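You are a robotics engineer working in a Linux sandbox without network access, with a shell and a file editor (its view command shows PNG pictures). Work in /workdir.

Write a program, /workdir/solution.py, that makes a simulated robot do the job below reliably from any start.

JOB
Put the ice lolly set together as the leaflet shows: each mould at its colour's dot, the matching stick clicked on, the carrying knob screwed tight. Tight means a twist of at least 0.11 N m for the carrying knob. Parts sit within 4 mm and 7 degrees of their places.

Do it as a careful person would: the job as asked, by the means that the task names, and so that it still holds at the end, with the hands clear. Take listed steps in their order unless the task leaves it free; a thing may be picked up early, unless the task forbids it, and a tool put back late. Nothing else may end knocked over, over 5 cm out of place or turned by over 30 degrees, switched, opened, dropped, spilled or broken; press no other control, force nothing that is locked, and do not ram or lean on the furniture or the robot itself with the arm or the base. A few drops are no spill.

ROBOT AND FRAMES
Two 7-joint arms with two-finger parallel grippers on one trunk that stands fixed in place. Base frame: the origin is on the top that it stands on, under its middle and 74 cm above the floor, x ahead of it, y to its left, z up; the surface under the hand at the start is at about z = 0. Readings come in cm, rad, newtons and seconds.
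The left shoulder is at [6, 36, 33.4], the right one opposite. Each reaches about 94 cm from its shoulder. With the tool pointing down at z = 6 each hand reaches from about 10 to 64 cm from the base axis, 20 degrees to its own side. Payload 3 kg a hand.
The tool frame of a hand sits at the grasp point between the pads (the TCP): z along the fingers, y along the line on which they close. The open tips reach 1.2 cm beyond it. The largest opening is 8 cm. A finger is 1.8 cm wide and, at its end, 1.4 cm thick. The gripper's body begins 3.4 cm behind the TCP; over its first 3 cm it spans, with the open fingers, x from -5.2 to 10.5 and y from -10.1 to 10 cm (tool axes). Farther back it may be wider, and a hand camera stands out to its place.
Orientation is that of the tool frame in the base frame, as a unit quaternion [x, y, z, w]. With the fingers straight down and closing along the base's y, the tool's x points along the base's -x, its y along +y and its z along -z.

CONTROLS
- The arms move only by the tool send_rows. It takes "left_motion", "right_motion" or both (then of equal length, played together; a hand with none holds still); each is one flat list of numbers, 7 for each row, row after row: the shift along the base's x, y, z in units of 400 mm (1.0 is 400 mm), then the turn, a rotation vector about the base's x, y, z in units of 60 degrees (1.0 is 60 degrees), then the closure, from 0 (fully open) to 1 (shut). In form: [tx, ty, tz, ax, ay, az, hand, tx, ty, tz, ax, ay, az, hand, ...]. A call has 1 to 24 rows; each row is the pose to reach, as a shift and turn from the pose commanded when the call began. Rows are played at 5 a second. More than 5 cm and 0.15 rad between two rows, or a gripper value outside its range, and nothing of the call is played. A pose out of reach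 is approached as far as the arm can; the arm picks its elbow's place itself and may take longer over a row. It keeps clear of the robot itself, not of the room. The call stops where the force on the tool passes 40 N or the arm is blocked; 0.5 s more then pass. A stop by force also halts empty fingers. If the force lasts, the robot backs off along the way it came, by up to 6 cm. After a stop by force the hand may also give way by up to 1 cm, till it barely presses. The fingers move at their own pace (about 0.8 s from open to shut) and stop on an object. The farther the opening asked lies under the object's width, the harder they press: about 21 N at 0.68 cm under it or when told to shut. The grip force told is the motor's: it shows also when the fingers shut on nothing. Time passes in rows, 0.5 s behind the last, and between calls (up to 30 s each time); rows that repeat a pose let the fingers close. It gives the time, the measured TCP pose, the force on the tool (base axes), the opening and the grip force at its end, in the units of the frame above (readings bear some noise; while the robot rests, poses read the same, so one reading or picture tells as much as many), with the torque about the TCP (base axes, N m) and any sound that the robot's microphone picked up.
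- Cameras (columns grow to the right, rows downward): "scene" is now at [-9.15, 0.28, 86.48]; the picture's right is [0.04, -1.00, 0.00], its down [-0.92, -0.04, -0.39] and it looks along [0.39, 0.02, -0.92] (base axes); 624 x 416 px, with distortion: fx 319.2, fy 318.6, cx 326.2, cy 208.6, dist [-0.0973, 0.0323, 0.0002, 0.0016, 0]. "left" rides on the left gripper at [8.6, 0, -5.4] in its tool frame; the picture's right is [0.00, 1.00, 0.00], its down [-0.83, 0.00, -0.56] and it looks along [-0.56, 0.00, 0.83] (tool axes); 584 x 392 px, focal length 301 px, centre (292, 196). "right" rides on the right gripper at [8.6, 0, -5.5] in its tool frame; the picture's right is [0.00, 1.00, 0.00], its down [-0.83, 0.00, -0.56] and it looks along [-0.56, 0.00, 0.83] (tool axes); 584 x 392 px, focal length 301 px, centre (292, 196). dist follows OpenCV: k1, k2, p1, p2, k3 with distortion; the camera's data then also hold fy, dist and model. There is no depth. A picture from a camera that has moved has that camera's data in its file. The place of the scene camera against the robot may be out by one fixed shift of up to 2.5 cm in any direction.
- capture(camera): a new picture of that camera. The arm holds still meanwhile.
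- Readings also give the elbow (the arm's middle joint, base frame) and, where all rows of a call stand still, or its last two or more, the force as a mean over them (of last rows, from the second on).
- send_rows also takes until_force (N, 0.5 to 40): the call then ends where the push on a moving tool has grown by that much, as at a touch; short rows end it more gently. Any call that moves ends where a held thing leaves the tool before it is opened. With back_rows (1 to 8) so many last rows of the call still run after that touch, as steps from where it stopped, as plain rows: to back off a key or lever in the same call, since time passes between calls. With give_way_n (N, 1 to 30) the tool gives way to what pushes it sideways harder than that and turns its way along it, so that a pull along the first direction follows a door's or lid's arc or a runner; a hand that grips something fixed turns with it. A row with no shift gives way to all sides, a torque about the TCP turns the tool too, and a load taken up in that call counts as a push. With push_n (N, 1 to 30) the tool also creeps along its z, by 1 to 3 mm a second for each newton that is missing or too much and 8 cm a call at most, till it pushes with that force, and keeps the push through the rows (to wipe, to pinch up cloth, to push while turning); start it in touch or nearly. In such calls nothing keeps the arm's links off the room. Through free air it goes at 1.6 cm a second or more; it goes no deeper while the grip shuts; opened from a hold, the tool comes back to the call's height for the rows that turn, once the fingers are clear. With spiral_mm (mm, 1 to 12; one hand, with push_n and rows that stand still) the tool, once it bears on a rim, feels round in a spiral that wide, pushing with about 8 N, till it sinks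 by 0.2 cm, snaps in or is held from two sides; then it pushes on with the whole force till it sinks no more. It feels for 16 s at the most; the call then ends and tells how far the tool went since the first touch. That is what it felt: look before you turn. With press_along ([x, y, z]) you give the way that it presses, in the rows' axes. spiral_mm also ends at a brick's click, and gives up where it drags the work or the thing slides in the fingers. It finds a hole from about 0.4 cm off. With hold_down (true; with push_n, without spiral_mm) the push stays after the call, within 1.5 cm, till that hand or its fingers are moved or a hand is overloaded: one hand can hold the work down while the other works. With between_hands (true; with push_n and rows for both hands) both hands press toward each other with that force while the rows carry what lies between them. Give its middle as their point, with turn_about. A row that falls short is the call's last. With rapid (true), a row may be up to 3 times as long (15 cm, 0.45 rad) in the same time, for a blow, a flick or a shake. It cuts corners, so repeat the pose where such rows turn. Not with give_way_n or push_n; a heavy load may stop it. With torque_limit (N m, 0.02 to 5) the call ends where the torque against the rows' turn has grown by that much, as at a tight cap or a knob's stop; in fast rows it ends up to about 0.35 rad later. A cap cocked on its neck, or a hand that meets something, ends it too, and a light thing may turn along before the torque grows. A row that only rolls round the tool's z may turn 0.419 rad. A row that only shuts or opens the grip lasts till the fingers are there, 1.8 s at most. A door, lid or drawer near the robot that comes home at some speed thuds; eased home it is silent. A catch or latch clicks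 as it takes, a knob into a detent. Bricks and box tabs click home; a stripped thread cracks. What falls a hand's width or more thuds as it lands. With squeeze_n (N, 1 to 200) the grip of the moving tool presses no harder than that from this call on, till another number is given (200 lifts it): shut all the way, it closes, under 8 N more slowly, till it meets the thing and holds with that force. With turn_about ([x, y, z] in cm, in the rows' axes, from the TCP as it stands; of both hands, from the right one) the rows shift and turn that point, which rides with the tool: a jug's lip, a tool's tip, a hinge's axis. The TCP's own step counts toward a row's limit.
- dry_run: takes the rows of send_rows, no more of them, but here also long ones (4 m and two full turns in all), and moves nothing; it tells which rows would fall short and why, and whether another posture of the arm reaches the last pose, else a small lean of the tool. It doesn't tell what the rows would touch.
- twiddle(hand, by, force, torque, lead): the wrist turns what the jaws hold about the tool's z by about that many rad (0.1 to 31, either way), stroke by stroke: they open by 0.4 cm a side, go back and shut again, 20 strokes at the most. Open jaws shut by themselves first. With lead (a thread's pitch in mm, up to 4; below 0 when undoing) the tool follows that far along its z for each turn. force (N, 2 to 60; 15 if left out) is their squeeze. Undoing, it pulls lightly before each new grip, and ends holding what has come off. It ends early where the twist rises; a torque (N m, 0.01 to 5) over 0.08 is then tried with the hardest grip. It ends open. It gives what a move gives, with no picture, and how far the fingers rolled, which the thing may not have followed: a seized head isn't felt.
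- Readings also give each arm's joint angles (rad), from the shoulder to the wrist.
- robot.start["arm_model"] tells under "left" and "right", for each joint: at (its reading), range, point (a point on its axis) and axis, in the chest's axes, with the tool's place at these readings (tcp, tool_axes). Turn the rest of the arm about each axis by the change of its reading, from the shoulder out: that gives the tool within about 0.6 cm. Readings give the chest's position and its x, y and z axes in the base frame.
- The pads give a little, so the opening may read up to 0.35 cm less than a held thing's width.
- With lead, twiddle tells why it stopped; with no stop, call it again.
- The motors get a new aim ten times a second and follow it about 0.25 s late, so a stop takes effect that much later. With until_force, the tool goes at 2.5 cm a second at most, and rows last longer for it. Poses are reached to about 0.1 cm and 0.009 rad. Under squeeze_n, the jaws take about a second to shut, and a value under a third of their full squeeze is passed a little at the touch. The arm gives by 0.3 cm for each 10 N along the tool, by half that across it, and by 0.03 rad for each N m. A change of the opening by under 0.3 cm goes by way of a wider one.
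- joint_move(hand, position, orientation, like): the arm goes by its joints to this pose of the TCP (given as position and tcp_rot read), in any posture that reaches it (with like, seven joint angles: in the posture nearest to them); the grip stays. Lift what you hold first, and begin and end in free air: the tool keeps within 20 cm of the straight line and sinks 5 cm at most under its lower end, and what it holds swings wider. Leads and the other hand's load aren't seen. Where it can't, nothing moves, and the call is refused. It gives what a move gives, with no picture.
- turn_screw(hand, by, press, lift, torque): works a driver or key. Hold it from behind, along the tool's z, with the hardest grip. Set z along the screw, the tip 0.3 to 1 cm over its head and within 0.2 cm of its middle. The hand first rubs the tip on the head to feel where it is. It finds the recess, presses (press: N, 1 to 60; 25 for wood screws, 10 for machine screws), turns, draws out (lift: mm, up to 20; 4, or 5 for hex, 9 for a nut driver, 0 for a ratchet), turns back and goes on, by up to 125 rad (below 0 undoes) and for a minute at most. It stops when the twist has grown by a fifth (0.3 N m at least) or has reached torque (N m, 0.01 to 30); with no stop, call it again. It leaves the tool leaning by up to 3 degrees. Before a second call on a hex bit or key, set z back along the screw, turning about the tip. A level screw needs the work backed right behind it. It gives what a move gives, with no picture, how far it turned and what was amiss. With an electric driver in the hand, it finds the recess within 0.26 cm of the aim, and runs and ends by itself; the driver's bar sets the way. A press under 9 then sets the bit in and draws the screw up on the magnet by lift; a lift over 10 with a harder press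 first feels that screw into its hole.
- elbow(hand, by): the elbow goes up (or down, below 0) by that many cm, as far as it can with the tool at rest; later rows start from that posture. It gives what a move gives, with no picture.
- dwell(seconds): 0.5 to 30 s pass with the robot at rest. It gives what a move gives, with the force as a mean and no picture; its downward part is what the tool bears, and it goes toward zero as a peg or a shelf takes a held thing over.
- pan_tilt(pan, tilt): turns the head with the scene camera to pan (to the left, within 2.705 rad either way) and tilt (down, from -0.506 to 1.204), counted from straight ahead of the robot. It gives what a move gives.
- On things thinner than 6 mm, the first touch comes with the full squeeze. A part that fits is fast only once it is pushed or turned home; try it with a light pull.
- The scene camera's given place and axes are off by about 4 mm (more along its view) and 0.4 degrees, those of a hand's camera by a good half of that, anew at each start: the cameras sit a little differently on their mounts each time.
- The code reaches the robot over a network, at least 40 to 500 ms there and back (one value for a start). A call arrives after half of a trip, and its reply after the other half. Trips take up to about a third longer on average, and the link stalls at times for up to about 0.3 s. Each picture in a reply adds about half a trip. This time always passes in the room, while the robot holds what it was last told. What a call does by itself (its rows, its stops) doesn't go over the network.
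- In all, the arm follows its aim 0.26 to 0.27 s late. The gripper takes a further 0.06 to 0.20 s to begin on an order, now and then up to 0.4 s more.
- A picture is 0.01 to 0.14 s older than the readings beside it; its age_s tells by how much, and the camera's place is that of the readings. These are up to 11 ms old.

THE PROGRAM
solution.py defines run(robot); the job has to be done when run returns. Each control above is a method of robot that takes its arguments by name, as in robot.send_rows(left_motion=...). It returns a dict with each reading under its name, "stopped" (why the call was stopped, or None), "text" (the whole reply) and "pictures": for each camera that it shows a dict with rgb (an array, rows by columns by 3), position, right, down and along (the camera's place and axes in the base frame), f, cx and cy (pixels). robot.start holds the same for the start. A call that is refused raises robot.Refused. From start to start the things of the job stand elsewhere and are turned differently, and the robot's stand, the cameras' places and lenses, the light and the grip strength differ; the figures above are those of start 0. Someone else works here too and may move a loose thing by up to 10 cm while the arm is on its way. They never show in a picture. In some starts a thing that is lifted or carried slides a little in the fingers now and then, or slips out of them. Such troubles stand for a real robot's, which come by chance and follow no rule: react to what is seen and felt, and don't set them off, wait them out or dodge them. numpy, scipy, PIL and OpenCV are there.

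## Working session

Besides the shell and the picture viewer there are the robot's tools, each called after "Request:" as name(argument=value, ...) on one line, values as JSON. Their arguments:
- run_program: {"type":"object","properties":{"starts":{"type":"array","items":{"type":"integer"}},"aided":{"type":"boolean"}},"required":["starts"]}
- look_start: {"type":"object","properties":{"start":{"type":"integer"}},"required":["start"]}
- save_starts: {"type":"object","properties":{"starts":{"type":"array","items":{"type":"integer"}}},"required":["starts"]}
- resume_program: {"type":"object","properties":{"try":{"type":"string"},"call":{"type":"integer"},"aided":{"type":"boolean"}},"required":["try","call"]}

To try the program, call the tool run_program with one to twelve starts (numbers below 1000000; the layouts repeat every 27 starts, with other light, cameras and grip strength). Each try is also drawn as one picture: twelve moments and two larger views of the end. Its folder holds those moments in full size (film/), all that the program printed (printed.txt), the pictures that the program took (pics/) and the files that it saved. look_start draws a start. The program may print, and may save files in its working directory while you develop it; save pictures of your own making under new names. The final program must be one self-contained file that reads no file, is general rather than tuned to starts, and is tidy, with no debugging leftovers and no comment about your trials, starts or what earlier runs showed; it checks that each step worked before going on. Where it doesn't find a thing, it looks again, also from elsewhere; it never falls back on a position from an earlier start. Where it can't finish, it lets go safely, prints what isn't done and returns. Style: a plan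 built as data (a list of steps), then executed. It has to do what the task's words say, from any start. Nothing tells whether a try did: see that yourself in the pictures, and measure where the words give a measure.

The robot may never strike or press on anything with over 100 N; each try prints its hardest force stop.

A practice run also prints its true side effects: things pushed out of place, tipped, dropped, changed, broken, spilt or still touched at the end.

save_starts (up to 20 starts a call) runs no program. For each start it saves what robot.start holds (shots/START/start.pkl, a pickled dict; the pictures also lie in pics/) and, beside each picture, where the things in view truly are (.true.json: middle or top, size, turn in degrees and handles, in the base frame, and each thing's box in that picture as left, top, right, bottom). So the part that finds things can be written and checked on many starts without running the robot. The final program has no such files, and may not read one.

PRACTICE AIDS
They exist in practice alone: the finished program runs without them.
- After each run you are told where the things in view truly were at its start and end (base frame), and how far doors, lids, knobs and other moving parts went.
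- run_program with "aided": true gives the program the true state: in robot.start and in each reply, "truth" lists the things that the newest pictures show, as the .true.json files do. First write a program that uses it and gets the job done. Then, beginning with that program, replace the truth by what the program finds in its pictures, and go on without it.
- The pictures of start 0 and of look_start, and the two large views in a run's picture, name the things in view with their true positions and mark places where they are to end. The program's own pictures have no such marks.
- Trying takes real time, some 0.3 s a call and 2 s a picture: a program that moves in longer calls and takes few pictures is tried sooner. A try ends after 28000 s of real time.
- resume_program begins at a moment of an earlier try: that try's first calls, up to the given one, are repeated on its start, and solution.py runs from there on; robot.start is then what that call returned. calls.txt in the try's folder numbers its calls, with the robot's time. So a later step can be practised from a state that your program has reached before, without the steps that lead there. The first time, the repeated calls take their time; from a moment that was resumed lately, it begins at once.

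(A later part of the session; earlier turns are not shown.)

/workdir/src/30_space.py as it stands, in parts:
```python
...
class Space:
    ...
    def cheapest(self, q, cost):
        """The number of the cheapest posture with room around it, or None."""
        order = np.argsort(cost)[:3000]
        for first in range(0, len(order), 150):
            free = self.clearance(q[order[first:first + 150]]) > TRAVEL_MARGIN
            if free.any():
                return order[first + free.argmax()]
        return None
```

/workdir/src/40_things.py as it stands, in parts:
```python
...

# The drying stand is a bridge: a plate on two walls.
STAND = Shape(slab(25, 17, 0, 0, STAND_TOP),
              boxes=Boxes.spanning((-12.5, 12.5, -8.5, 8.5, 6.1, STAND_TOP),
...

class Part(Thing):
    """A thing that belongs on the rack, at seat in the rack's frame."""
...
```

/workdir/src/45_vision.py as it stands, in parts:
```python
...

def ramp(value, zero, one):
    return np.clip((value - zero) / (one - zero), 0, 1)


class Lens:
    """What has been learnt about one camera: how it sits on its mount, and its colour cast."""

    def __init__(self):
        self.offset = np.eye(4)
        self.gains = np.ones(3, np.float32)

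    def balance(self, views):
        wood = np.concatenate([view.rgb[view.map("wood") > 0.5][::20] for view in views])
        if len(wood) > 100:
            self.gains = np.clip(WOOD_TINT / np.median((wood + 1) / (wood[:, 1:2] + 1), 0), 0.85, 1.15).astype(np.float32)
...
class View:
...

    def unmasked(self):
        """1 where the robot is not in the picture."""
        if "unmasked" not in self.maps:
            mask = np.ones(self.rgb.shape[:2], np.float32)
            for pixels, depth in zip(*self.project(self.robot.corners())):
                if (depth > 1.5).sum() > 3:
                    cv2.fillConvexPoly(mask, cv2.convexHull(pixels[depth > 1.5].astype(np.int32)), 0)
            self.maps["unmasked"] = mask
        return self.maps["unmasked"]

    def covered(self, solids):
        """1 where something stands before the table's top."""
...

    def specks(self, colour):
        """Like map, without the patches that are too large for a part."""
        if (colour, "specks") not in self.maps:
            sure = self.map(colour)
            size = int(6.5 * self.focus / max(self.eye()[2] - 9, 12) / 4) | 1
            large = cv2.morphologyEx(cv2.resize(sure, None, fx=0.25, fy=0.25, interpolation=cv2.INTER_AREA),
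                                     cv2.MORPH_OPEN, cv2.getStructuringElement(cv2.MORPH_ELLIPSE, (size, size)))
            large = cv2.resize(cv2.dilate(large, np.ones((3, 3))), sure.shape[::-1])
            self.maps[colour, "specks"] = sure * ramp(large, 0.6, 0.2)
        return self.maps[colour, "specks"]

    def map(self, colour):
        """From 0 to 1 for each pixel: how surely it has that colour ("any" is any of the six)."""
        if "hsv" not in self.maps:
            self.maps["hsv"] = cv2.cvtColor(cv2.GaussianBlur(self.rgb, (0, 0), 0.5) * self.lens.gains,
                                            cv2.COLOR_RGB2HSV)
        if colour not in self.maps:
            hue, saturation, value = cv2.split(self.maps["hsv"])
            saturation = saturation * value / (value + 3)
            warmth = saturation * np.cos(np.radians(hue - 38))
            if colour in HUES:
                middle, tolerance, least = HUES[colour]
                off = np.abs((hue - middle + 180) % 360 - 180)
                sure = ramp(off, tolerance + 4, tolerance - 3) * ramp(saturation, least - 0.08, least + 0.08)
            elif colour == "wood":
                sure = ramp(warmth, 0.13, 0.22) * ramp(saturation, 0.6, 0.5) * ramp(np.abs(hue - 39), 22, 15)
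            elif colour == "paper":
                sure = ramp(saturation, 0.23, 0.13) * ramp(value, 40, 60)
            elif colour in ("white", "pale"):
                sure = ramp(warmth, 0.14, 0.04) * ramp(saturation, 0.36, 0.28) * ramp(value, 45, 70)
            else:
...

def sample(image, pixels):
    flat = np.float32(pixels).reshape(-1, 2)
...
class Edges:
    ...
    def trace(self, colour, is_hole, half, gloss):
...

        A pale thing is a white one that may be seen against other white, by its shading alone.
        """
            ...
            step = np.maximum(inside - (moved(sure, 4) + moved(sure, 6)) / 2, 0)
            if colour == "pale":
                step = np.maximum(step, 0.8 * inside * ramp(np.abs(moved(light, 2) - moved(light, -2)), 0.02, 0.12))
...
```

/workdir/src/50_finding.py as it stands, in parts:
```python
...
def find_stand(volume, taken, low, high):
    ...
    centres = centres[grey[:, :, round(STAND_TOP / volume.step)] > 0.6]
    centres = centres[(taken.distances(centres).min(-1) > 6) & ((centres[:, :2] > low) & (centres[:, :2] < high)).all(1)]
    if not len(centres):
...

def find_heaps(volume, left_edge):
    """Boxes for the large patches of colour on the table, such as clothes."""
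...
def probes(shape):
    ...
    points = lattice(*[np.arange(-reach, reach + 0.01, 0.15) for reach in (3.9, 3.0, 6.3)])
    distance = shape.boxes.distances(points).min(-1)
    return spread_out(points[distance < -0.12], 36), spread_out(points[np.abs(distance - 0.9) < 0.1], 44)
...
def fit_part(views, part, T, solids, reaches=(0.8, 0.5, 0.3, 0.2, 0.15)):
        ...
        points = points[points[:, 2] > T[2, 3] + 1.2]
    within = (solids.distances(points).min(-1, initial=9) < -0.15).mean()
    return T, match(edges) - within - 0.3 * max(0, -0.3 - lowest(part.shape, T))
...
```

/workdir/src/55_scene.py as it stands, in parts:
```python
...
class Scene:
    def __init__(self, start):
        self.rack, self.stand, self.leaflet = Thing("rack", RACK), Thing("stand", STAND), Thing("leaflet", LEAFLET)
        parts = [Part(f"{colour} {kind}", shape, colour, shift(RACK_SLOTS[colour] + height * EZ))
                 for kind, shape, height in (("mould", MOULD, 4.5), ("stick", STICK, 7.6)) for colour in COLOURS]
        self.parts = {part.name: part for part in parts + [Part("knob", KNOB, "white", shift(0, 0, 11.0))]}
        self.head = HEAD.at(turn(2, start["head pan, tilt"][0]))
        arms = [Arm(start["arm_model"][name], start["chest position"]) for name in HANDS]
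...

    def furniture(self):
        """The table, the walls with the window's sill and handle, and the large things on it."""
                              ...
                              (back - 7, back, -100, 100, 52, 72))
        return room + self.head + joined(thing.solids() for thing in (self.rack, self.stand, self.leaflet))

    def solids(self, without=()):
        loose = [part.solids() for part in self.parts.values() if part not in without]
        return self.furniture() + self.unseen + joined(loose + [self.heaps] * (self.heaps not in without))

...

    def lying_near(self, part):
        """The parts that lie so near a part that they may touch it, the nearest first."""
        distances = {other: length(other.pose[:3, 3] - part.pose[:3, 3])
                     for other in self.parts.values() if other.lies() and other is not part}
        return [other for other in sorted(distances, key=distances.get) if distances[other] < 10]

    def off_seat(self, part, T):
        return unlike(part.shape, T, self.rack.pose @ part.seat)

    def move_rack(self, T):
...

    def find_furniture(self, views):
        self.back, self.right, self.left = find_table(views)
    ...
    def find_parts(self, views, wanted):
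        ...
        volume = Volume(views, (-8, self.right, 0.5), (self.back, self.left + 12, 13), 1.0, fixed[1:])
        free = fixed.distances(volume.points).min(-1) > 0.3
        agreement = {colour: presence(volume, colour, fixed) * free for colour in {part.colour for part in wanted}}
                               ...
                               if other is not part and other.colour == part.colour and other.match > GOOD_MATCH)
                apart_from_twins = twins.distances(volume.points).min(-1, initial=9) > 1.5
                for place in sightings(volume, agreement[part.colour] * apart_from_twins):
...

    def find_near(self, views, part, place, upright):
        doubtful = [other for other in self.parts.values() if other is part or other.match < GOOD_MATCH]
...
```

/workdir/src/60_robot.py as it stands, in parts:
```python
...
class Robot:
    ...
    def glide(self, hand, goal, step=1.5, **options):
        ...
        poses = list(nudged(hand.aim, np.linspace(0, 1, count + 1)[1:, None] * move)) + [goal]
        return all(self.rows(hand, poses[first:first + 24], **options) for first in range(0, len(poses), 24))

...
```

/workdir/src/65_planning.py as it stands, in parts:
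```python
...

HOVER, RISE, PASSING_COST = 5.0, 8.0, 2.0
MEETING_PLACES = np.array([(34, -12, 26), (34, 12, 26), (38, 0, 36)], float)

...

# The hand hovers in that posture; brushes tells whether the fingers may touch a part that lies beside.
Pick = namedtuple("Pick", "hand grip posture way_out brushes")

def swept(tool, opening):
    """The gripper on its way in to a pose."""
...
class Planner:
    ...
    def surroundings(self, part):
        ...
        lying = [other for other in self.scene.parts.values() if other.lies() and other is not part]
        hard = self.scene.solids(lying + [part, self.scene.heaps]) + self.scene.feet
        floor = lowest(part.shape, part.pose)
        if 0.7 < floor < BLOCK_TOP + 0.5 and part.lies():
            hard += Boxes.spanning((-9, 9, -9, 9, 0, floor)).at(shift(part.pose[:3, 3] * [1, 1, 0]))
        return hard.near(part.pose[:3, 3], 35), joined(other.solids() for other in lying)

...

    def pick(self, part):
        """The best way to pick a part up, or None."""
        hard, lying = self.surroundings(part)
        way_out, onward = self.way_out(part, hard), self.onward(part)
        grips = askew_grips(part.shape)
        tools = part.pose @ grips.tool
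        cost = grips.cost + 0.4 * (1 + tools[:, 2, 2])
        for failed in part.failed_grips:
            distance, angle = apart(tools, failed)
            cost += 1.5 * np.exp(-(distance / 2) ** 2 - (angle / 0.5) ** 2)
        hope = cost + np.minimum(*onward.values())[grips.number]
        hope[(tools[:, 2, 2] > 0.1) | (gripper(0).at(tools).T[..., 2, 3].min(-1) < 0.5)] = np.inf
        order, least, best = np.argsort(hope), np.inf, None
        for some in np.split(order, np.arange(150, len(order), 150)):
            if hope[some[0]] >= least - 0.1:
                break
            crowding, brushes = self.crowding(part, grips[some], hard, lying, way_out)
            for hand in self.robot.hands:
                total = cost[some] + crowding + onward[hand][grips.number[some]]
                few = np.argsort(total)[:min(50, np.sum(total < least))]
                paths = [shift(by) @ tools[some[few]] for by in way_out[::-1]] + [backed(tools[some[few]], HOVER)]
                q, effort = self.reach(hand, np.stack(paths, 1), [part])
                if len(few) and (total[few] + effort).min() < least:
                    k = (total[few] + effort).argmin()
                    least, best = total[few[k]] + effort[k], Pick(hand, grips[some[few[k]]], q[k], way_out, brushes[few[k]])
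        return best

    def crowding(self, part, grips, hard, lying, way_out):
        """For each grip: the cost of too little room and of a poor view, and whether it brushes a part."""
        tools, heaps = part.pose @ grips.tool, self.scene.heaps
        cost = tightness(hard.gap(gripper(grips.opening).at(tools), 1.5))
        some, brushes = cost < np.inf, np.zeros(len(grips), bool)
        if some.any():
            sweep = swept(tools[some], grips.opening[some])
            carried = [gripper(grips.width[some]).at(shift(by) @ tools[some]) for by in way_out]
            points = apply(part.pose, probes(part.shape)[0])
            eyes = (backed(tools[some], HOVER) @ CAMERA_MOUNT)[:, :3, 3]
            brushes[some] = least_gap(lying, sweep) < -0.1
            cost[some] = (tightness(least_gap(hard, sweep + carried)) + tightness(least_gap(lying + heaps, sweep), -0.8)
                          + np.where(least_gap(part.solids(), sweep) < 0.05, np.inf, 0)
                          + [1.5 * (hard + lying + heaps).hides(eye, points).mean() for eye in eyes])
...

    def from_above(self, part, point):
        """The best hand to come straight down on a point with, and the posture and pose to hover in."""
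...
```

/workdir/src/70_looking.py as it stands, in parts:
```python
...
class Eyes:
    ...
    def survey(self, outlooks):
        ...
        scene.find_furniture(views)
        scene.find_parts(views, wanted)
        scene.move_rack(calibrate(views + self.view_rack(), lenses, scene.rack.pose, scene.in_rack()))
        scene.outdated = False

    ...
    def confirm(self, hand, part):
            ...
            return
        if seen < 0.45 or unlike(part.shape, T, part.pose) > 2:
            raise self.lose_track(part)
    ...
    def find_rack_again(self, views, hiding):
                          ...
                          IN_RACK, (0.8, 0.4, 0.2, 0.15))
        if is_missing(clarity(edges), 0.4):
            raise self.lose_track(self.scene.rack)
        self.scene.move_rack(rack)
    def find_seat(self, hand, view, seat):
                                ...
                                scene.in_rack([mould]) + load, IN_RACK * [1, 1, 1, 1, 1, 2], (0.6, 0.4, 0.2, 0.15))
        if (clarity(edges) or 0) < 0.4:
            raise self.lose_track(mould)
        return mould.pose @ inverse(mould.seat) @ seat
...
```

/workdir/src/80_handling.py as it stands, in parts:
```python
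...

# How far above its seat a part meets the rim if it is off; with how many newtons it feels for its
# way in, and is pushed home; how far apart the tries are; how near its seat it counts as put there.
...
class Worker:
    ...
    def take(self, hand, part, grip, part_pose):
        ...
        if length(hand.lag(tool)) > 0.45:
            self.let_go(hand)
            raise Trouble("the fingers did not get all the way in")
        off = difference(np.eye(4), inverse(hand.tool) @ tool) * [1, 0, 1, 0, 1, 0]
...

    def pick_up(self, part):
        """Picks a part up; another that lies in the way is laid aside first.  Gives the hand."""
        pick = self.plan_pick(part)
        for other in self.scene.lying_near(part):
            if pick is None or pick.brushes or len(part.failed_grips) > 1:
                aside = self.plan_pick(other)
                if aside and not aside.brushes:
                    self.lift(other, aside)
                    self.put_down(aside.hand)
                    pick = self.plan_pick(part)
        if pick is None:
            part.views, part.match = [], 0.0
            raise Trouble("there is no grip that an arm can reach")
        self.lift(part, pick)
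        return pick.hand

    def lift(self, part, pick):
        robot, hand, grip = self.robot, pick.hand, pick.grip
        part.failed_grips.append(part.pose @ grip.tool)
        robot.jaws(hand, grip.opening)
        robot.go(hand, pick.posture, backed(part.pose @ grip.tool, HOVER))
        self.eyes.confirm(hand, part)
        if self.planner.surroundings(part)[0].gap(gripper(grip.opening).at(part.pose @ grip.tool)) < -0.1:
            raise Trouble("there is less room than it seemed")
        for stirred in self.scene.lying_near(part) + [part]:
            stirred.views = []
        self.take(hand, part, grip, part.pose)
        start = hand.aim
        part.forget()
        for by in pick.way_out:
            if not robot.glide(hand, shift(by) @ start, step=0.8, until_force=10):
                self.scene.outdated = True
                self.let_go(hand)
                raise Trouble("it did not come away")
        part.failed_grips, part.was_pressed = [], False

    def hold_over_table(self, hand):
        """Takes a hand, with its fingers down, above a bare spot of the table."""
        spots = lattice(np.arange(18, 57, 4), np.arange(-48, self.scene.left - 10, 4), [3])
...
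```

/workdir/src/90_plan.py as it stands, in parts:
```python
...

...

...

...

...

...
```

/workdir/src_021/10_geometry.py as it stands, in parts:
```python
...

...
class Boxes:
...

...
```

View /workdir/view/why.png

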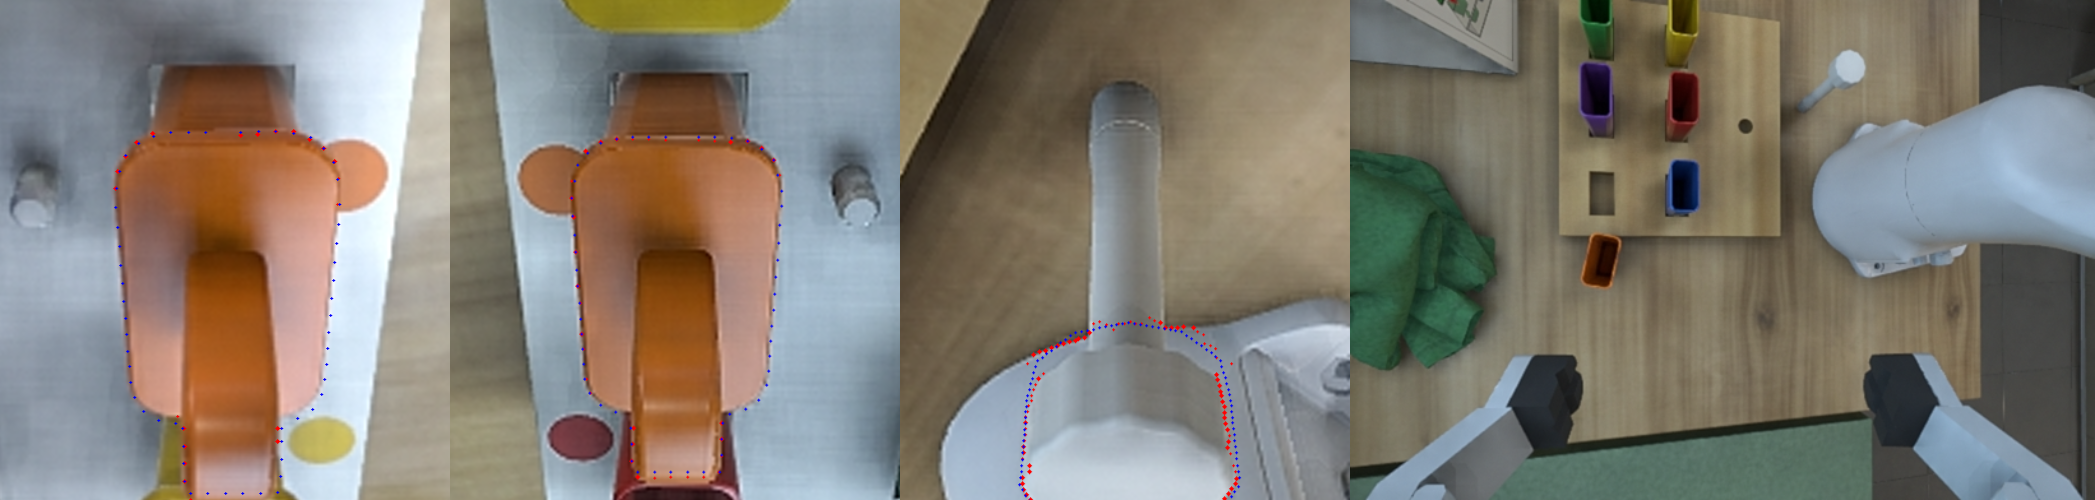

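```bash
cd /workdir; cp -r src src_022; cat > /tmp/e1.py <<'E'
from sub import *
G,V,F,S,T='src/10_geometry.py','src/45_vision.py','src/50_finding.py','src/55_scene.py','src/40_things.py'
sub(G,'''def pose(rotation''','''def batches(items, size):
    return [items[first:first + size] for first in range(0, len(items), size)]


def pose(rotation''')
between(G,'    def near(self','    def gap(self','''    def nearest(self, points):
        """Signed distance of points (..., 3) to the nearest box."""
        parts = [self.distances(some).min(-1, initial=99) for some in batches(points.reshape(-1, 3), 3000)]
        return np.concatenate([np.zeros(0)] + parts).reshape(points.shape[:-1])

    def near(self, point, reach):
        return self[self.distances(np.asarray(point, float)) < reach]

    def hides(self, eye, points):
        """Whether a box lies on the line of sight to each point."""
        start, hidden = self.local(eye), [np.zeros(0, bool)]
        for some in batches(points, 3000):
            ray = self.local(some) - start + 1e-9
            a, b = (-self.half - start) / ray, (self.half - start) / ray
            enter, leave = np.minimum(a, b).max(-1), np.maximum(a, b).min(-1)
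            hidden.append(((enter < leave) & (enter < 1) & (leave > 0)).any(-1))
        return np.concatenate(hidden)

''')
sub('src/30_space.py','''        order = np.argsort(cost)[:3000]
        for first in range(0, len(order), 150):
            free = self.clearance(q[order[first:first + 150]]) > TRAVEL_MARGIN
            if free.any():
                return order[first + free.argmax()]
''','''        for some in batches(np.argsort(cost)[:3000], 150):
            free = self.clearance(q[some]) > TRAVEL_MARGIN
            if free.any():
                return some[free.argmax()]
''')
sub('src/60_robot.py','return all(self.rows(hand, poses[first:first + 24], **options) for first in range(0, len(poses), 24))','return all(self.rows(hand, some, **options) for some in batches(poses, 24))')
sub(V,'''def ramp(value, zero, one):
    return np.clip((value - zero) / (one - zero), 0, 1)
''','''def ramp(value, zero, one):
    return np.clip((value - zero) / (one - zero), 0, 1)


def kept(method):
    """Keeps the images, with values from 0 to 1, that a method of View works out."""
    @functools.wraps(method)
    def recall(view, *arguments):
        key = (method.__name__,) + arguments
        if key not in view.maps:
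            view.maps[key] = np.uint8(255 * method(view, *arguments) + 0.5)
        return np.float32(view.maps[key]) / 255
    return recall
''')
between(V,'    def unmasked(self)','    def covered','''    @kept
    def unmasked(self):
        """1 where the robot is not in the picture."""
        mask = np.ones(self.rgb.shape[:2], np.float32)
        for pixels, depth in zip(*self.project(self.robot.corners())):
            if (depth > 1.5).sum() > 3:
                cv2.fillConvexPoly(mask, cv2.convexHull(pixels[depth > 1.5].astype(np.int32)), 0)
        return mask

''')
between(V,'    def specks(self','def sample(','''    @kept
    def specks(self, colour):
        """Like map, without the patches that are too large for a part."""
        sure = self.map(colour)
        size = int(6.5 * self.focus / max(self.eye()[2] - 9, 12) / 4) | 1
        large = cv2.morphologyEx(cv2.resize(sure, None, fx=0.25, fy=0.25, interpolation=cv2.INTER_AREA),
                                 cv2.MORPH_OPEN, cv2.getStructuringElement(cv2.MORPH_ELLIPSE, (size, size)))
        return sure * ramp(cv2.resize(cv2.dilate(large, np.ones((3, 3))), sure.shape[::-1]), 0.6, 0.2)

    @kept
    def map(self, colour):
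        """From 0 to 1 for each pixel: how surely it has that colour ("any" is any of the six)."""
        if colour == "any":
            return np.max([self.map(other) for other in COLOURS], 0)
        rgb = cv2.GaussianBlur(self.rgb, (0, 0), 0.5) * self.lens.gains
        hue, saturation, value = cv2.split(cv2.cvtColor(rgb, cv2.COLOR_RGB2HSV))
        saturation = saturation * value / (value + 3)
        if colour in HUES:
            middle, tolerance, least = HUES[colour]
            off = np.abs((hue - middle + 180) % 360 - 180)
            return ramp(off, tolerance + 4, tolerance - 3) * ramp(saturation, least - 0.08, least + 0.08)
        if colour == "paper":
            return ramp(saturation, 0.23, 0.13) * ramp(value, 40, 60)
        warmth = saturation * np.cos(np.radians(hue - 38))
        if colour == "wood":
            return ramp(warmth, 0.13, 0.22) * ramp(saturation, 0.6, 0.5) * ramp(np.abs(hue - 39), 22, 15)
        return ramp(warmth, 0.14, 0.04) * ramp(saturation, 0.36, 0.28) * ramp(value, 45, 70)


''')
sub(V,'''        A pale thing is a white one that may be seen against other white, by its shading alone.''','''        Wood, and white that is asked for as "pale", may be told from their like by the shading alone.''')
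sub(V,'if colour == "pale":','if colour in ("pale", "wood"):')
sub(T,'''# The drying stand is a bridge''','''BLOCK = Shape(slab(24, 23, 0, 0, BLOCK_TOP))
BLOCK_SLOTS = np.array([(x, y, 4.5) for x in (-7.8, 0, 7.8) for y in (0, 7.5)])

# The drying stand is a bridge''')
sub(F,'(taken.distances(centres).min(-1) > 6)','(taken.nearest(centres) > 6)')
sub(F,'distance = shape.boxes.distances(points).min(-1)','distance = shape.boxes.nearest(points)')
sub(F,'(solids.distances(points).min(-1, initial=9) < -0.15)','(solids.nearest(points) < -0.15)')
sub(F,'''def find_heaps(''','''def find_block(views, moulds, solids):
    """The wooden block, from the poses of the moulds that stand in its slots and from its outline."""
    places = np.reshape(moulds, (-1, 4, 4))[:, :3, 3]
    poses = [stood_up(MOULD, T) @ turn(2, half_turn) @ shift(-slot)
             for T in moulds if abs(T[2, 3] - BLOCK_SLOTS[0, 2]) < 0.25 for half_turn in (0, np.pi) for slot in BLOCK_SLOTS]
    filled = [np.sum(length(apply(T, BLOCK_SLOTS)[:, None] - places) < 1.2) for T in poses]
    found = [fit(views, [(BLOCK, "wood")], T, solids, ON_TABLE / 4, (0.8, 0.5, 0.3))
             for T, count in zip(poses, filled) if count == max(filled) > 2]
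    return max(found, key=lambda one: match(one[1]))[0] if found else None


def find_heaps(''')
sub(S,'''        self.rack, self.stand, self.leaflet = Thing("rack", RACK), Thing("stand", STAND), Thing("leaflet", LEAFLET)
''','''        self.rack, self.block, self.leaflet = Thing("rack", RACK), Thing("block", BLOCK), Thing("leaflet", LEAFLET)
        self.stand = Stand("stand", STAND)
''')
sub(S,'(self.rack, self.stand, self.leaflet))','(self.rack, self.block, self.stand, self.leaflet))')
sub(S,'free = fixed.distances(volume.points).min(-1) > 0.3','free = fixed.nearest(volume.points) > 0.3')
sub(S,'twins.distances(volume.points).min(-1, initial=9) > 1.5','twins.nearest(volume.points) > 1.5')
sub(S,'''    def find_furniture(self''','''    def on_stand(self):
        within = ABOVE_STAND.at(self.stand.pose)
        return [part for part in self.parts.values()
                if part.pose is not None and within.nearest(part.pose[:3, 3] + EZ) < 0]

    def move_stand(self, by):
        for thing in self.on_stand() + [self.stand]:
            thing.pose = shift(by) @ thing.pose

    def find_furniture(self''')
sub(S,'''    def find_near(self''','''    def find_block(self, views):
        """Once most moulds are out of the block, it is taken to stay where it is."""
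        moulds = [part.pose for part in self.parts.values()
                  if part.shape is MOULD and part.match > GOOD_MATCH and self.off_seat(part, part.pose) > 2]
        known, self.block.pose = self.block.pose, None
        found = find_block(views, moulds, self.solids()[1:] + self.feet)
        self.block.pose = known if found is None else found

    def find_near(self''')
sub(T,'''class Part(Thing):''','''class Stand(Thing):
    """The drying stand; home is where it stood before it was pushed aside."""

    home = None

    @property
    def is_home(self):
        return self.home is None or (self.pose is not None and length(self.pose[:3, 3] - self.home) < 2)


class Part(Thing):''')
sub('src/70_looking.py','''        scene.find_parts(views, wanted)
''','''        scene.find_parts(views, wanted)
        scene.find_block(views)
''')
sub('src/80_handling.py','[1:].distances(spots).min(-1)','[1:].nearest(spots)')
sub('tools/devlog.py',"stand=s.stand.pose,","stand=s.stand.pose, block=s.block.pose,")
sub('tools/rl.py',"sc.heaps=Boxes(*st['heaps']);","sc.heaps=Boxes(*st['heaps']); sc.block.pose=st.get('block');")
E
./py /tmp/e1.py && ./py build.py tools/devlog.py && cat > /tmp/blk.py <<'E'
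from cases import *
from multiprocessing import Pool
def one(name):
    R=Run(name); st=[e for e in R.events if e[0]=='survey'][0][2]; w=R.worker(st)
    L=[R.view(k,w) for k in range(8)]; views=[l[2] for l in L]; tr={}
    for l in L: tr.update(l[3])
    t=time.process_time(); w.scene.find_block(views); b=tr['mould block']; T=w.scene.block.pose
    return name,None if T is None else ((T[:2,3]-b['centre'][:2]).round(1),round((np.degrees(np.arctan2(T[1,0],T[0,0]))-b['yaw']+180)%360-180,1)),round(time.process_time()-t,1)
for o in Pool(2).imap(one,[f.split('/')[-2] for f in sorted(glob.glob('/workdir/runs/02[12]_*/log.pkl'))]): print(*o)
E
./py /tmp/blk.py; ./py /tmp/mem.py
```

```text
021_start0 (array([-0.1,  0.1]), np.float64(0.4)) 1.8
021_start15 (array([0.1, 0. ]), np.float64(-0.4)) 2.0
021_start24 (array([0. , 0.1]), np.float64(0.3)) 1.9
021_start3 (array([-0., -0.]), np.float64(0.0)) 1.9
021_start4 (array([-0., -0.]), np.float64(0.1)) 2.0
021_start6 (array([-0.,  0.]), np.float64(0.0)) 3.4
022_start10 (array([0., 0.]), np.float64(-0.0)) 2.5
022_start12 (array([-0.,  0.]), np.float64(-0.0)) 2.1
022_start16 (array([0., 0.]), np.float64(-0.1)) 2.0
022_start18 (array([-0., -0.]), np.float64(-0.0)) 2.1
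022_start20 (array([-0.,  0.]), np.float64(-0.0)) 2.2
022_start21 (array([-0., -0.]), np.float64(-0.4)) 2.2
022_start25 (array([ 0., -0.]), np.float64(-0.1)) 2.1
022_start5 (array([-0., -0.]), np.float64(0.2)) 2.6
022_start7 (array([-0.,  0.]), np.float64(0.1)) 1.4
022_start8 (array([-0.,  0.]), np.float64(0.1)) 1.4
start cur 0 peak 0 rss 161 t 1.3
rack cur 17 peak 36 rss 207 t 4.8
cal cur 17 peak 19 rss 207 t 5.9
furn cur 20 peak 55 rss 237 t 8.8
parts cur 33 peak 75 rss 276 t 50.1
pick yellow mould cur 34 peak 73 rss 302 t 57.3
pick red stick cur 38 peak 81 rss 307 t 77.8
pick knob cur 43 peak 236 rss 486 t 97.0
[0.89, 0.85, 0.82, 0.89, 0.86, 0.9, 0.76, 0.86, 0.58, 0.86, 0.86, 0.87, 0.85]
```

```bash
cd /workdir; cat > /tmp/e2.py <<'E'
from sub import *
G,S,P,H,L='src/10_geometry.py','src/55_scene.py','src/65_planning.py','src/80_handling.py','src/70_looking.py'
sub(G,'''            return np.full(moving.T.shape[:-3], 99.0)
''','''            return np.full(moving.T.shape[:-3], 99.0)
        if moving.T.ndim > 3 and len(moving.T) > 200:
            return np.concatenate([self.gap(Boxes(T, moving.half), enough) for T in batches(moving.T, 200)])
''')
sub(S,'    def furniture(self):','    def furniture(self, without=()):')
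sub(S,'''        return room + self.head + joined(thing.solids() for thing in (self.rack, self.block, self.stand, self.leaflet))
''','''        things = [thing for thing in (self.rack, self.block, self.stand, self.leaflet) if thing not in without]
        return room + self.head + joined(thing.solids() for thing in things)
''')
sub(S,'return self.furniture() + self.unseen + joined','return self.furniture(without) + self.unseen + joined')
between(S,'    def lying_near(','    def off_seat','''    def lying_near(self, part):
        """The other parts that lie so near a part, or near each other, that they may touch."""
        group = [part]
        for member in group:
            group += [other for other in self.parts.values()
                      if other.lies() and other not in group and apart(other.pose, member.pose)[0] < 10]
        return group[1:]

''')
sub(S,'''    def move_stand(self, by):
        for thing in self.on_stand() + [self.stand]:
            thing.pose = shift(by) @ thing.pose
''','''    def move_stand(self, by):
        for thing in self.on_stand() + [self.stand]:
            thing.pose = shift(by) @ thing.pose

    @contextlib.contextmanager
    def supposing(self, gone):
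        """Within this, some parts are gone, and things may be moved for a trial."""
        poses = {thing: thing.pose for thing in [self.stand, *self.parts.values()]}
        for part in gone:
            part.pose = None
        try:
            yield
        finally:
            for thing, T in poses.items():
                thing.pose = T
''')
sub(P,'HOVER, RISE, PASSING_COST = 5.0, 8.0, 2.0\n','HOVER, RISE = 5.0, 8.0\nPASSING_COST, CLEARING_COST, AWKWARD = 2.0, 3.0, 7.0\n')
between(P,'# The hand hovers in that posture','def swept','''# The hand hovers in that posture; way_out holds the shifts that free the part.
Pick = namedtuple("Pick", "cost hand grip posture way_out", defaults=[None] * 4)


''')
between(P,'        hard = self.scene.solids(lying + [part','        return hard.near','''        hard = self.scene.solids(lying + [part, self.scene.heaps]) + self.scene.feet
''')
between(P,'    def pick(self, part):','    def from_above','''    def pick(self, part):
        """The best way to pick a part up; its cost is infinite if there is none."""
        hard, lying = self.surroundings(part)
        way_out, onward = self.way_out(part, hard), self.onward(part)
        grips = askew_grips(part.shape)
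        tools = part.pose @ grips.tool
        cost = grips.cost + 0.4 * (1 + tools[:, 2, 2])
        for failed in part.failed_grips:
            distance, angle = apart(tools, failed)
            cost += 1.5 * np.exp(-(distance / 2) ** 2 - (angle / 0.5) ** 2)
        hope = cost + np.minimum(*onward.values())[grips.number]
        hope[(tools[:, 2, 2] > 0.1) | (apply(tools, SHUT_GRIPPER.T[:, :3, 3])[..., 2].min(-1) < 0.5)] = np.inf
        best = Pick(np.inf)
        for some in batches(np.argsort(hope), 150):
            if hope[some[0]] >= best.cost - 0.1:
                break
            crowding = self.crowding(part, grips[some], hard, lying, way_out)
            for hand in self.robot.hands:
                total = cost[some] + crowding + onward[hand][grips.number[some]]
                few = np.argsort(total)[:min(50, np.sum(total < best.cost))]
                paths = [shift(by) @ tools[some[few]] for by in way_out[::-1]] + [backed(tools[some[few]], HOVER)]
                q, effort = self.reach(hand, np.stack(paths, 1), [part, self.scene.heaps])
                if len(few) and (total[few] + effort).min() < best.cost:
                    k = (total[few] + effort).argmin()
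                    best = Pick(total[few[k]] + effort[k], hand, grips[some[few[k]]], q[k], way_out)
        return best

    def crowding(self, part, grips, hard, lying, way_out):
        """For each grip: the cost of too little room and of a poor view.

        At a price, the gripper may brush a part that lies beside, or dent a heap of cloth.
        """
        tools, heaps = part.pose @ grips.tool, self.scene.heaps
        cost = tightness(hard.gap(gripper(grips.opening).at(tools), 1.5))
        some = cost < np.inf
        if some.any():
            sweep = swept(tools[some], grips.opening[some])
            carried = [gripper(grips.width[some]).at(shift(by) @ tools[some]) for by in way_out]
            points = apply(part.pose, probes(part.shape)[0])
            eyes = (backed(tools[some], HOVER) @ CAMERA_MOUNT)[:, :3, 3]
            beside = least_gap(lying, sweep)
            cost[some] = (tightness(least_gap(hard, sweep + carried)) + tightness(least_gap(heaps, sweep + carried), -2)
                          + tightness(beside, -0.8) + 3 * (beside < -0.1)
                          + np.where(least_gap(part.solids(), sweep) < 0.05, np.inf, 0)
                          + [1.5 * (hard + lying + heaps).hides(eye, points).mean() for eye in eyes])
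        return cost

    def clearing(self, part, worth):
        """The shift of the stand that best frees a part for less than it is worth, or None."""
        scene, stand, best = self.scene, self.scene.stand, None
        if stand.pose is None or stand.solids().nearest(part.pose[:3, 3]) > 15:
            return None
        rides, others = part in scene.on_stand(), (scene.solids(scene.on_stand() + [stand]) + scene.feet)[1:]
        for far, side in itertools.product((4, 8, 11), range(4)):
            facing, (ahead, across) = stand.pose @ turn(2, side * np.pi / 2), np.roll(STAND_HALF, side)
            by, price = far * facing[:3, 0], CLEARING_COST + 0.2 * far
            if ((rides or by @ (part.pose - stand.pose)[:3, 3] < 0) and price < worth
                    and others.gap(Boxes.spanning((ahead, ahead + far, -across, across, 0.5, 11)).at(facing)) > 0.3
                    and self.pushing(by)):
                with scene.supposing(scene.lying_near(part)):
                    scene.move_stand(by)
                    cost = self.pick(part).cost + price
                    if cost < worth and self.pushing(-by):
                        worth, best = cost, by
        return best

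    def pushing(self, by):
        """How to push the stand with two spread fingers, or None.

        Gives the hand, its posture to hover in, and its poses just before and at the stand's edge.
        """
        scene, stand, way = self.scene, self.scene.stand, unit(by)
        edge = stand.pose[:3, 3] - (np.abs(way @ stand.pose[:3, :2]) @ STAND_HALF + 0.9) * way + STAND_TOP * EZ
        aside, lean, flip = lattice((0, -2.5, 2.5), (0, -0.25, 0.25), (0, np.pi)).T
        tools = shift(edge) @ frame_along(-EZ, way) @ shift(np.outer(aside, EY)) @ turn(1, lean) @ turn(2, flip)
        before, after = shift(-1.2 * way) @ tools, shift(by) @ tools
        moving = scene.on_stand() + [stand, scene.heaps]
        gaps = [scene.solids(without).gap(gripper(WIDEST).at(T), 1.5) for without, T in (
            ([scene.heaps], before), ([scene.heaps], raised(before, HOVER)), ([scene.heaps, stand], tools), (moving, after))]
        cost, options = tightness(np.min(gaps, 0)) + 0.4 * np.abs(aside) + 2 * np.abs(lean), []
        for hand in self.robot.hands:
            q, effort = self.reach(hand, np.stack([raised(after, HOVER), after, before, raised(before, HOVER)], 1), moving)
            options += zip(cost + effort, [hand] * len(q), q, before, tools)
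        best = min(options, key=lambda option: option[0])
        return best[1:] if best[0] < np.inf else None

''')
sub('src/40_things.py','''STAND = Shape(slab(25, 17, 0, 0, STAND_TOP),''','''STAND_HALF = np.array([12.5, 8.5])
STAND = Shape(slab(*2 * STAND_HALF, 0, 0, STAND_TOP),''')
between(H,'    def pick_up(self, part):','    def lift(self','''    def pick_up(self, part):
        """Picks a part up, after making room where it is hemmed in.  Gives the hand."""
        pick = self.plan_pick(part)
        for _ in range(5):
            if not self.make_room(part, pick.cost + 1.5 * len(part.failed_grips)):
                break
            pick = self.plan_pick(part)
        if pick.hand is None:
            part.views, part.match = [], 0.0
            raise Trouble("there is no grip that an arm can reach")
        self.lift(part, pick)
        return pick.hand

    def make_room(self, part, cost):
        """Pushes the stand or lays a part aside, if that is worth it against a pick of that cost."""
        scene, alone = self.scene, cost
        if cost < AWKWARD:
            return False
        if scene.lying_near(part):
            with scene.supposing(scene.lying_near(part)):
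                alone = self.planner.pick(part).cost
        by = self.planner.clearing(part, alone)
        if by is not None:
            self.push_stand(by)
            return True
        if alone + CLEARING_COST < cost:
            picks = {other: self.plan_pick(other) for other in scene.lying_near(part)}
            other = min(picks, key=lambda other: picks[other].cost)
            if picks[other].cost < cost:
                self.lift(other, picks[other])
                self.put_down(picks[other].hand)
                return True
        return False

    def push_stand(self, by):
        """Slides the stand along one of its axes, and looks where everything is then."""
        robot, stand, pushing = self.robot, self.scene.stand, self.planner.pushing(by)
        if pushing is None:
            raise NoWay("no arm gets at the stand's edge")
        hand, posture, before, at_edge = pushing
        stand.home = stand.pose[:3, 3] if stand.home is None else stand.home
        robot.jaws(hand, WIDEST)
        robot.go(hand, posture, raised(before, HOVER))
        if robot.glide(hand, before, step=0.8, until_force=TOUCH):
            robot.glide(hand, shift(by) @ at_edge, step=0.4, until_force=10)
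            self.scene.move_stand(-hand.lag(at_edge) * [1, 1, 0])
            robot.glide(hand, shift(-0.8 * unit(by)) @ hand.aim)
        robot.glide(hand, raised(hand.aim, HOVER))
        self.eyes.survey(OVERVIEW)

    def push_back(self, stand):
        """Slides the stand toward its home, along the axis on which it is farthest from there."""
        self.get_ready_for(stand)
        if stand.pose is None:
            raise self.eyes.lose_track(stand)
        off = (stand.home - stand.pose[:3, 3]) @ stand.pose[:3, :2]
        axis = np.abs(off).argmax()
        self.push_stand(off[axis] * stand.pose[:3, axis])

''')
sub(H,'''            self.let_go(hand)
            raise Trouble("the fingers shut on nothing")''','''            self.let_go(hand)
            raise self.eyes.lose_track(part)''')
sub(H,'''            if not self.eyes.sits_right(part, [self.robot.picture(hand)]):''','''            if not self.clicked() and not self.eyes.sits_right(part, [self.robot.picture(hand)]):''')
between(H,'# How far above its seat','HOPS =','''# How far above its seat a part meets the rim if it is off, and how far below that it is surely in;
# with how many newtons it feels for its way in, and is pushed home; how far apart the tries are;
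# how near its seat it counts as put there.
Fitting = namedtuple("Fitting", "entry sink feel push hop near")
FITTINGS = {MOULD: Fitting(4.6, 1.2, 2.5, 5, 0.28, 0.6), STICK: Fitting(0.55, 0.25, 8, 14, 0.32, 1.1),
            KNOB: Fitting(0.45, 0.25, 2.5, 4, 0.17, 0.9)}
''')
sub(H,'''            robot.glide(hand, raised(above, -1.2), step=0.15, until_force=fitting.feel)
            if self.clicked() or -hand.lag(goal)[2] < fitting.entry - 0.25:''','''            robot.glide(hand, raised(above, -0.95 - fitting.sink), step=0.15, until_force=fitting.feel)
            if self.clicked() or -hand.lag(goal)[2] < fitting.entry - fitting.sink:''')
sub(L,'        if (clarity(edges) or 0) < 0.4:\n','        if is_missing(clarity(edges), 0.4):\n')
sub(L,'if seen < 0.45 or unlike','if seen < (0.3 if part.shape is KNOB else 0.4) or unlike')
J='src/90_plan.py'
sub(J,'''# A step works on a part till that part has the state named; first the parts in needs have to be set.
# The steps of one stage are those of one picture on the leaflet.
Step = namedtuple("Step", "stage text action part state needs")''','''# A step works on a thing till that thing has the state named; first the parts in needs have to be set.
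# The steps of one stage are those of one picture on the leaflet.
Step = namedtuple("Step", "stage text action thing state needs")''')
sub(J,'''"knob", "is_tight", ["knob"])])''','''"knob", "is_tight", ["knob"]),
           Step(7, "push the drying stand back to its place", Worker.push_back, "stand", "is_home", [])])''')
sub(J,'''def is_done(step, parts):
    return getattr(parts[step.part], step.state)''','''def is_done(step, things):
    return getattr(things[step.thing], step.state)''')
between(J,'    parts = worker.scene.parts\n','def run(','''    things = worker.scene.things
    for _ in range(ATTEMPTS):
        if not is_done(step, things) and all(things[name].is_set for name in step.needs):
            attempt(step.text, worker, step.action, worker, things[step.thing])


''')
sub(J,'is_done(step, worker.scene.parts)','is_done(step, worker.scene.things)')
sub(S,'''        self.head = HEAD''','''        self.things = {"stand": self.stand, **self.parts}
        self.head = HEAD''')
sub(S,'for thing in [self.stand, *self.parts.values()]}','for thing in self.things.values()}')
sub('tools/devlog.py','''f'{p.name} {r[0].name} {_grip(r[1], p.shape)} q{r[2]} out{r[3][0]} {"BRUSHES" * bool(r[4])}' if r else''','''f'{p.name} cost {r.cost:.1f} {r.hand.name} {_grip(r.grip, p.shape)} q{r.posture} out{r.way_out[0]}' if r.hand else''')
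sub('tools/devlog.py',"_wrap(Worker, 'put_down'","_wrap(Planner, 'clearing', lambda s, r, p, w: f'{p.name} worth {w:.1f} by {r}')\n_wrap(Worker, 'push_stand', lambda s, r, by: f'{by} stand {s.scene.stand.pose[:3, 3]} yaw {np.degrees(np.arctan2(*s.scene.stand.pose[1::-1, 0])):.0f} home {s.scene.stand.home}')\n_wrap(Worker, 'put_down'")
E
./py /tmp/e2.py && ./py build.py tools/devlog.py && cat > tools/testroom.py <<'E'
"""Offline: the lying parts of each layout, in order, with make_room's moves only imagined."""
from cases import *
from multiprocessing import Pool
from testplan import desc
def one(s):
    w=layout(s)
    if w is None: return f'{s} no data'
    sc=w.scene; out=[]; t0=time.process_time(); w.eyes.locate=lambda p:None
    if sc.block.pose is None:
        f=f'/workdir/runs/008_start{s}/log.pkl'
        tr=load(f)[2] if glob.glob(f) else {k:v for P in Run(sorted(glob.glob(f'/workdir/runs/02[1-9]_start{s}'))[-1]).pics[:8] for k,v in P['truth'].items()}
        sc.block.pose=tp(tr['mould block'],0)
    def push(by): h=w.planner.pushing(by)[0]; sc.move_stand(by); out.append(f'[push {by[:2].round(0)} {h.name[0]}]')
    def lift(p,k): out.append(f'[aside {p.name[:3]} {k.cost:.1f}]' if p is not cur else f'{p.name[:3]}{p.name.split()[-1][0]} {k.cost:.1f} {k.hand.name[0]}{desc(k.grip,p.shape)};'*bool(p.lies() or k.cost>2.5)); p.pose=None
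    w.push_stand,w.lift,w.put_down=push,lift,lambda h:None
    for n in ORDER:
        cur=sc.parts[n]
        try:
            if cur.pose is not None: w.pick_up(cur)
        except Trouble as e: out.append(f'{n} TROUBLE;')
        cur.pose=sc.rack.pose@cur.seat; cur.is_set=True
    return f'{s} ({time.process_time()-t0:.0f}s) '+' '.join(o for o in out if o)
if __name__=='__main__':
    for o in Pool(2).imap(one,[int(a) for a in sys.argv[1:]] or range(27)): print(o,flush=True)
E
timeout 570 ./py tools/testroom.py
```

```text
0 (39s) oras 3.4 lz-3.4w0.3p135k15; reds 6.0 rz0.8w1.0p90s0.9k15; purs 2.5 lz-3.4w0.3p120; gres 5.9 lz0.8w1.0p90s0.9;
1 (42s) redm 4.4 rz4.0w2.5p30s0.5; grem 2.6 rz4.0w2.5p30s0.5; yellow stick TROUBLE; oras 6.0 rz-1.5w0.3p60s0.9k15; reds 4.8 rz-3.4w0.3p120k15;
2 (26s) oras 2.5 lz3.1w2.2p30; reds 2.8 lz3.1w2.2p15; purs 3.7 lz-3.4w1.2p120k15; knok 7.0 rz4.6w3.1p75s0.9;
3 (23s) [push [8. 1.] l] oras 2.5 lz-2.0w1.2p120; reds 3.3 rz-3.4w1.2p90k15; gres 2.3 lz-2.0w1.2p120;
4 (15s) blus 2.5 lz-2.0w0.3p105; gres 4.9 lz-2.0w1.2p90s0.5k15; knok 5.3 rz4.4w3.1p30;
5 (16s) yels 6.4 rz-2.0w1.2p90s0.9k15; oras 9.1 rz-1.8w1.2p75s0.9k15; reds 2.3 rz-2.0w0.3p90;
6 (18s) yels 4.7 rz-3.4w0.3p120k45; reds 7.1 rz3.2w2.2p75s0.5;
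7 (20s) oras 3.6 lz-3.4w0.3p90k30; reds 7.1 rz1.1w0.4p90s0.9k15; knok 5.2 rz4.4w3.1p45;
8 (22s) oras 7.6 lz-3.8w0.3p150s0.5k45; reds 4.4 rz-2.0w0.3p75k15; blus 5.1 rz-2.0w1.2p75k15;
9 (18s) oras 7.7 rz1.1w0.4p90s0.9k45; reds 6.9 rz-2.0w1.2p90s0.5k30; gres 5.8 lz0.8w1.0p90s0.9; knok 5.2 rz4.4w3.1p45;
10 (14s) redm 8.1 lz3.6w2.5p45; yels 2.8 lz-2.0w0.3p90; blus 4.8 rz0.8w1.0p90s0.9;
11 (18s) purm 2.8 lz3.6w4.5p15; blum 2.9 rz3.6w4.5p0; yellow stick TROUBLE; oras 7.6 rz-3.2w0.3p75s0.9; reds 3.9 rz-3.4w0.3p135k15; gres 4.7 lz-2.0w1.2p90k15;
12 (17s) reds 3.8 rz-2.0w1.2p150k15; purs 6.2 lz-2.2w1.2p105s0.9k30; gres 6.4 lz-3.7w1.2p120s0.5k30;
13 no data
14 (18s) oras 2.5 rz-3.4w0.3p150; purs 6.8 lz-3.6w1.2p105s0.9k15;
15 (13s) blus 2.8 rz-2.0w0.3p90k15;
16 (16s) oras 6.0 rz0.8w1.0p90s0.9; gres 3.8 lz-3.4w1.2p120k15;
17 (27s) oras 4.6 rz-2.0w0.3p90s0.5; reds 5.5 rz-1.8w0.3p75s0.9k15; blus 12.2 rz1.1w5.4p90s0.9k15;
18 (17s) oram 3.2 rz4.1w2.5p0s0.5k30; oras 3.2 lz-3.4w0.3p120; reds 2.8 rz-2.0w1.2p105; purs 3.7 lz-2.0w0.3p120; gres 2.8 lz-3.4w1.2p135;
19 (37s) blum 2.8 rz4.1w2.5p0s0.5k30; [push [ 8. -0.] l] [aside gre 2.2] [aside pur 6.9] oras 10.5 lz1.1w5.4p90s0.9k15;
20 (25s) [push [-4.  0.] l] yels 4.4 lz-2.0w1.2p90s0.5k15; reds 6.0 rz-1.8w1.2p75s0.9; blus 7.6 rz-4.3w0.3p165s0.9k45;
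21 (20s) yels 3.0 lz-3.4w0.3p120; oras 5.3 rz-3.8w1.2p135s0.5k30; reds 8.6 rz1.1w0.4p90s0.9k15; blus 4.6 rz-3.4w0.3p120k45;
22 no data
23 (25s) oras 3.8 rz-2.0w0.3p105k15; purs 5.4 lz-3.4w0.3p120k45; [push [4. 0.] l] gres 4.6 lz-2.0w0.3p105k15;
24 (17s) yels 4.5 rz-3.4w1.2p90k15; reds 6.3 rz0.8w1.0p90s0.9k15; blus 6.4 rz-1.9w1.2p75s0.5k15;
25 (14s) yels 6.0 rz-3.4w1.2p105k30; reds 2.7 rz-3.4w1.2p90; blus 2.6 rz-3.4w0.3p120;
26 no data
```

```bash
cd /workdir; cat > /tmp/why3.py <<'E'
from cases import *
for s,n in ((11,'yellow'),(17,'blue'),(8,'orange')):
    w=layout(s); part=upto(w,n+' stick'); P=w.planner; scene=w.scene; stand=scene.stand
    others=(scene.solids(scene.on_stand() + [stand]) + scene.feet)[1:]
    for far, side in itertools.product((4, 8), range(4)):
        facing, (ahead, across) = stand.pose @ turn(2, side * np.pi / 2), np.roll(STAND_HALF, side); by=far * facing[:3, 0]
        if by @ (part.pose - stand.pose)[:3, 3] < 0:
            box=Boxes.spanning((ahead, ahead + far, -across, across, 0.5, 11)).at(facing)
            o=[s,by.round(0),'gap',others.gap(box).round(1),[p.name for p in scene.parts.values() if p not in scene.on_stand() and p.solids().gap(box)<0.3],'push',P.pushing(by) is not None]
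            with scene.supposing(scene.lying_near(part)):
                scene.move_stand(by); o+=[round(P.pick(part).cost,1),'back',P.pushing(-by) is not None]
            print(*o)
w=layout(1); p=upto(w,'yellow stick'); P=w.planner; sc=w.scene
for o in sc.lying_near(p): o.pose=None
hard,lying=P.surroundings(p); way=P.way_out(p,hard); g=askew_grips(p.shape); tools=p.pose@g.tool
ok=~((tools[:,2,2]>0.1)|(gripper(0).at(tools).T[...,2,3].min(-1)<0.5)); g,tools=g[ok],tools[ok]
a=hard.gap(gripper(g.opening).at(tools),1.5)>0.1; g,tools=g[a],tools[a]
a=(least_gap(hard,swept(tools,g.opening))>0.1)&(least_gap(p.solids(),swept(tools,g.opening))>0.05); g,tools=g[a],tools[a]
c=[hard.gap(gripper(g.width).at(shift(by)@tools),1.5) for by in way]; l=least_gap(sc.heaps,swept(tools,g.opening))
print(len(g),[(x>0.1).sum() for x in c],[(l>x).sum() for x in (-1,-2,-3,-4)], 'leaflet only',(sc.leaflet.solids().gap(gripper(g.width).at(shift(way[-1])@tools))>0.1).sum())
for h in w.robot.hands:
    for T in (tools,backed(tools,HOVER),raised(tools,2.5),raised(tools,5.5)):
        r=P.reach(h,T[:,None],[p,sc.heaps])[1]<np.inf; print(h.name,r.sum(),[(r&(l>x)).sum() for x in (-1,-2,-3,-4)],[(r&(l>x)&(c[2]>0.1)).sum() for x in (-1,-2,-3,-4)])
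E
./py /tmp/why3.py | sed 's/np.int64//g'
```

```text
11 [-4. -0.  0.] gap -2.1 ['green stick'] push True 5.6 back True
11 [ 0. -4.  0.] gap -0.7 ['orange stick'] push True inf back True
11 [-8. -0.  0.] gap -3.0 ['green stick'] push True 3.5 back True
11 [ 0. -8.  0.] gap -2.1 ['red stick', 'orange stick'] push True inf back True
17 [0. 4. 0.] gap 3.4 [] push True 11.6 back True
17 [-4.  0.  0.] gap 3.8 [] push True 2.5 back False
17 [0. 8. 0.] gap -0.6 [] push True 9.2 back False
17 [-8.  0.  0.] gap -0.2 [] push True 2.7 back False
8 [0. 4. 0.] gap -0.8 ['blue stick'] push True 6.1 back False
8 [ 4. -0.  0.] gap 3.6 [] push True 5.9 back True
8 [0. 8. 0.] gap -4.6 ['yellow mould', 'purple mould', 'yellow stick', 'blue stick'] push True 4.9 back False
8 [ 8. -0.  0.] gap 1.3 [] push True 4.8 back True
134 [(134), (108), (38)] [(24), (35), (58), (72)] leaflet only 134
left 3 [(3), (3), (3), (3)] [(0), (0), (0), (0)]
left 14 [(12), (13), (14), (14)] [(6), (7), (8), (8)]
left 4 [(4), (4), (4), (4)] [(4), (4), (4), (4)]
left 6 [(4), (5), (6), (6)] [(4), (5), (6), (6)]
right 44 [(6), (8), (18), (21)] [(0), (0), (0), (0)]
right 118 [(22), (32), (54), (66)] [(8), (11), (17), (19)]
right 63 [(12), (17), (24), (31)] [(8), (9), (13), (16)]
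right 31 [(7), (11), (16), (19)] [(7), (11), (16), (19)]
```

```bash
cd /workdir; cat > tools/x_drag.py <<'E'
def _run(link):
    w=Worker(link); rb=w.robot; w.get_ready(); w.eyes.survey(OVERVIEW); st=w.scene.stand
    def truth():
        t=[t for t in link.capture(camera='scene' if 0 else hand.name)['truth'] if t['name']=='drying stand']; return t and (t[0]['centre'],t[0]['yaw'])
    tools=shift(st.pose[:3,3]+(STAND_TOP+1.2)*EZ)@frame_along(-EZ,st.pose[:3,1])@turn(2,np.array([0,np.pi]))
    opts=[]
    for h in rb.hands:
        q,c=w.planner.reach(h,np.stack([tools,raised(tools,HOVER)],1)); opts+=zip(c,[h]*2,q,tools)
    c,hand,q,T=min(opts,key=lambda o:o[0]); rb.go(hand,q,raised(T,HOVER)); print('stand',st.pose[:3,3],truth())
    for force,by in ((5,(-4,0,0)),(10,(4,0,0)),(10,(0,-3,0)),(5,(0,3,0))):
        rb.glide(hand,raised(T,1)); w.press(hand,2,force); a=hand.tool
        ok=rb.glide(hand,shift(by)@hand.aim,step=0.5,until_force=20); print(force,by,ok,(hand.tool-a)[:3,3],_S['last'][hand.name+'_wrist_force'])
        rb.glide(hand,raised(hand.aim,HOVER)); T=shift(by)@T; print('   ',truth())
E
./py build.py tools/devlog.py tools/x_drag.py; tail -3 solution.py | cut -c1-80
```

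```text
        rb.glide(hand,raised(T,1)); w.press(hand,2,force); a=hand.tool
        ok=rb.glide(hand,shift(by)@hand.aim,step=0.5,until_force=20); print(forc
        rb.glide(hand,raised(hand.aim,HOVER)); T=shift(by)@T; print('   ',truth(
```

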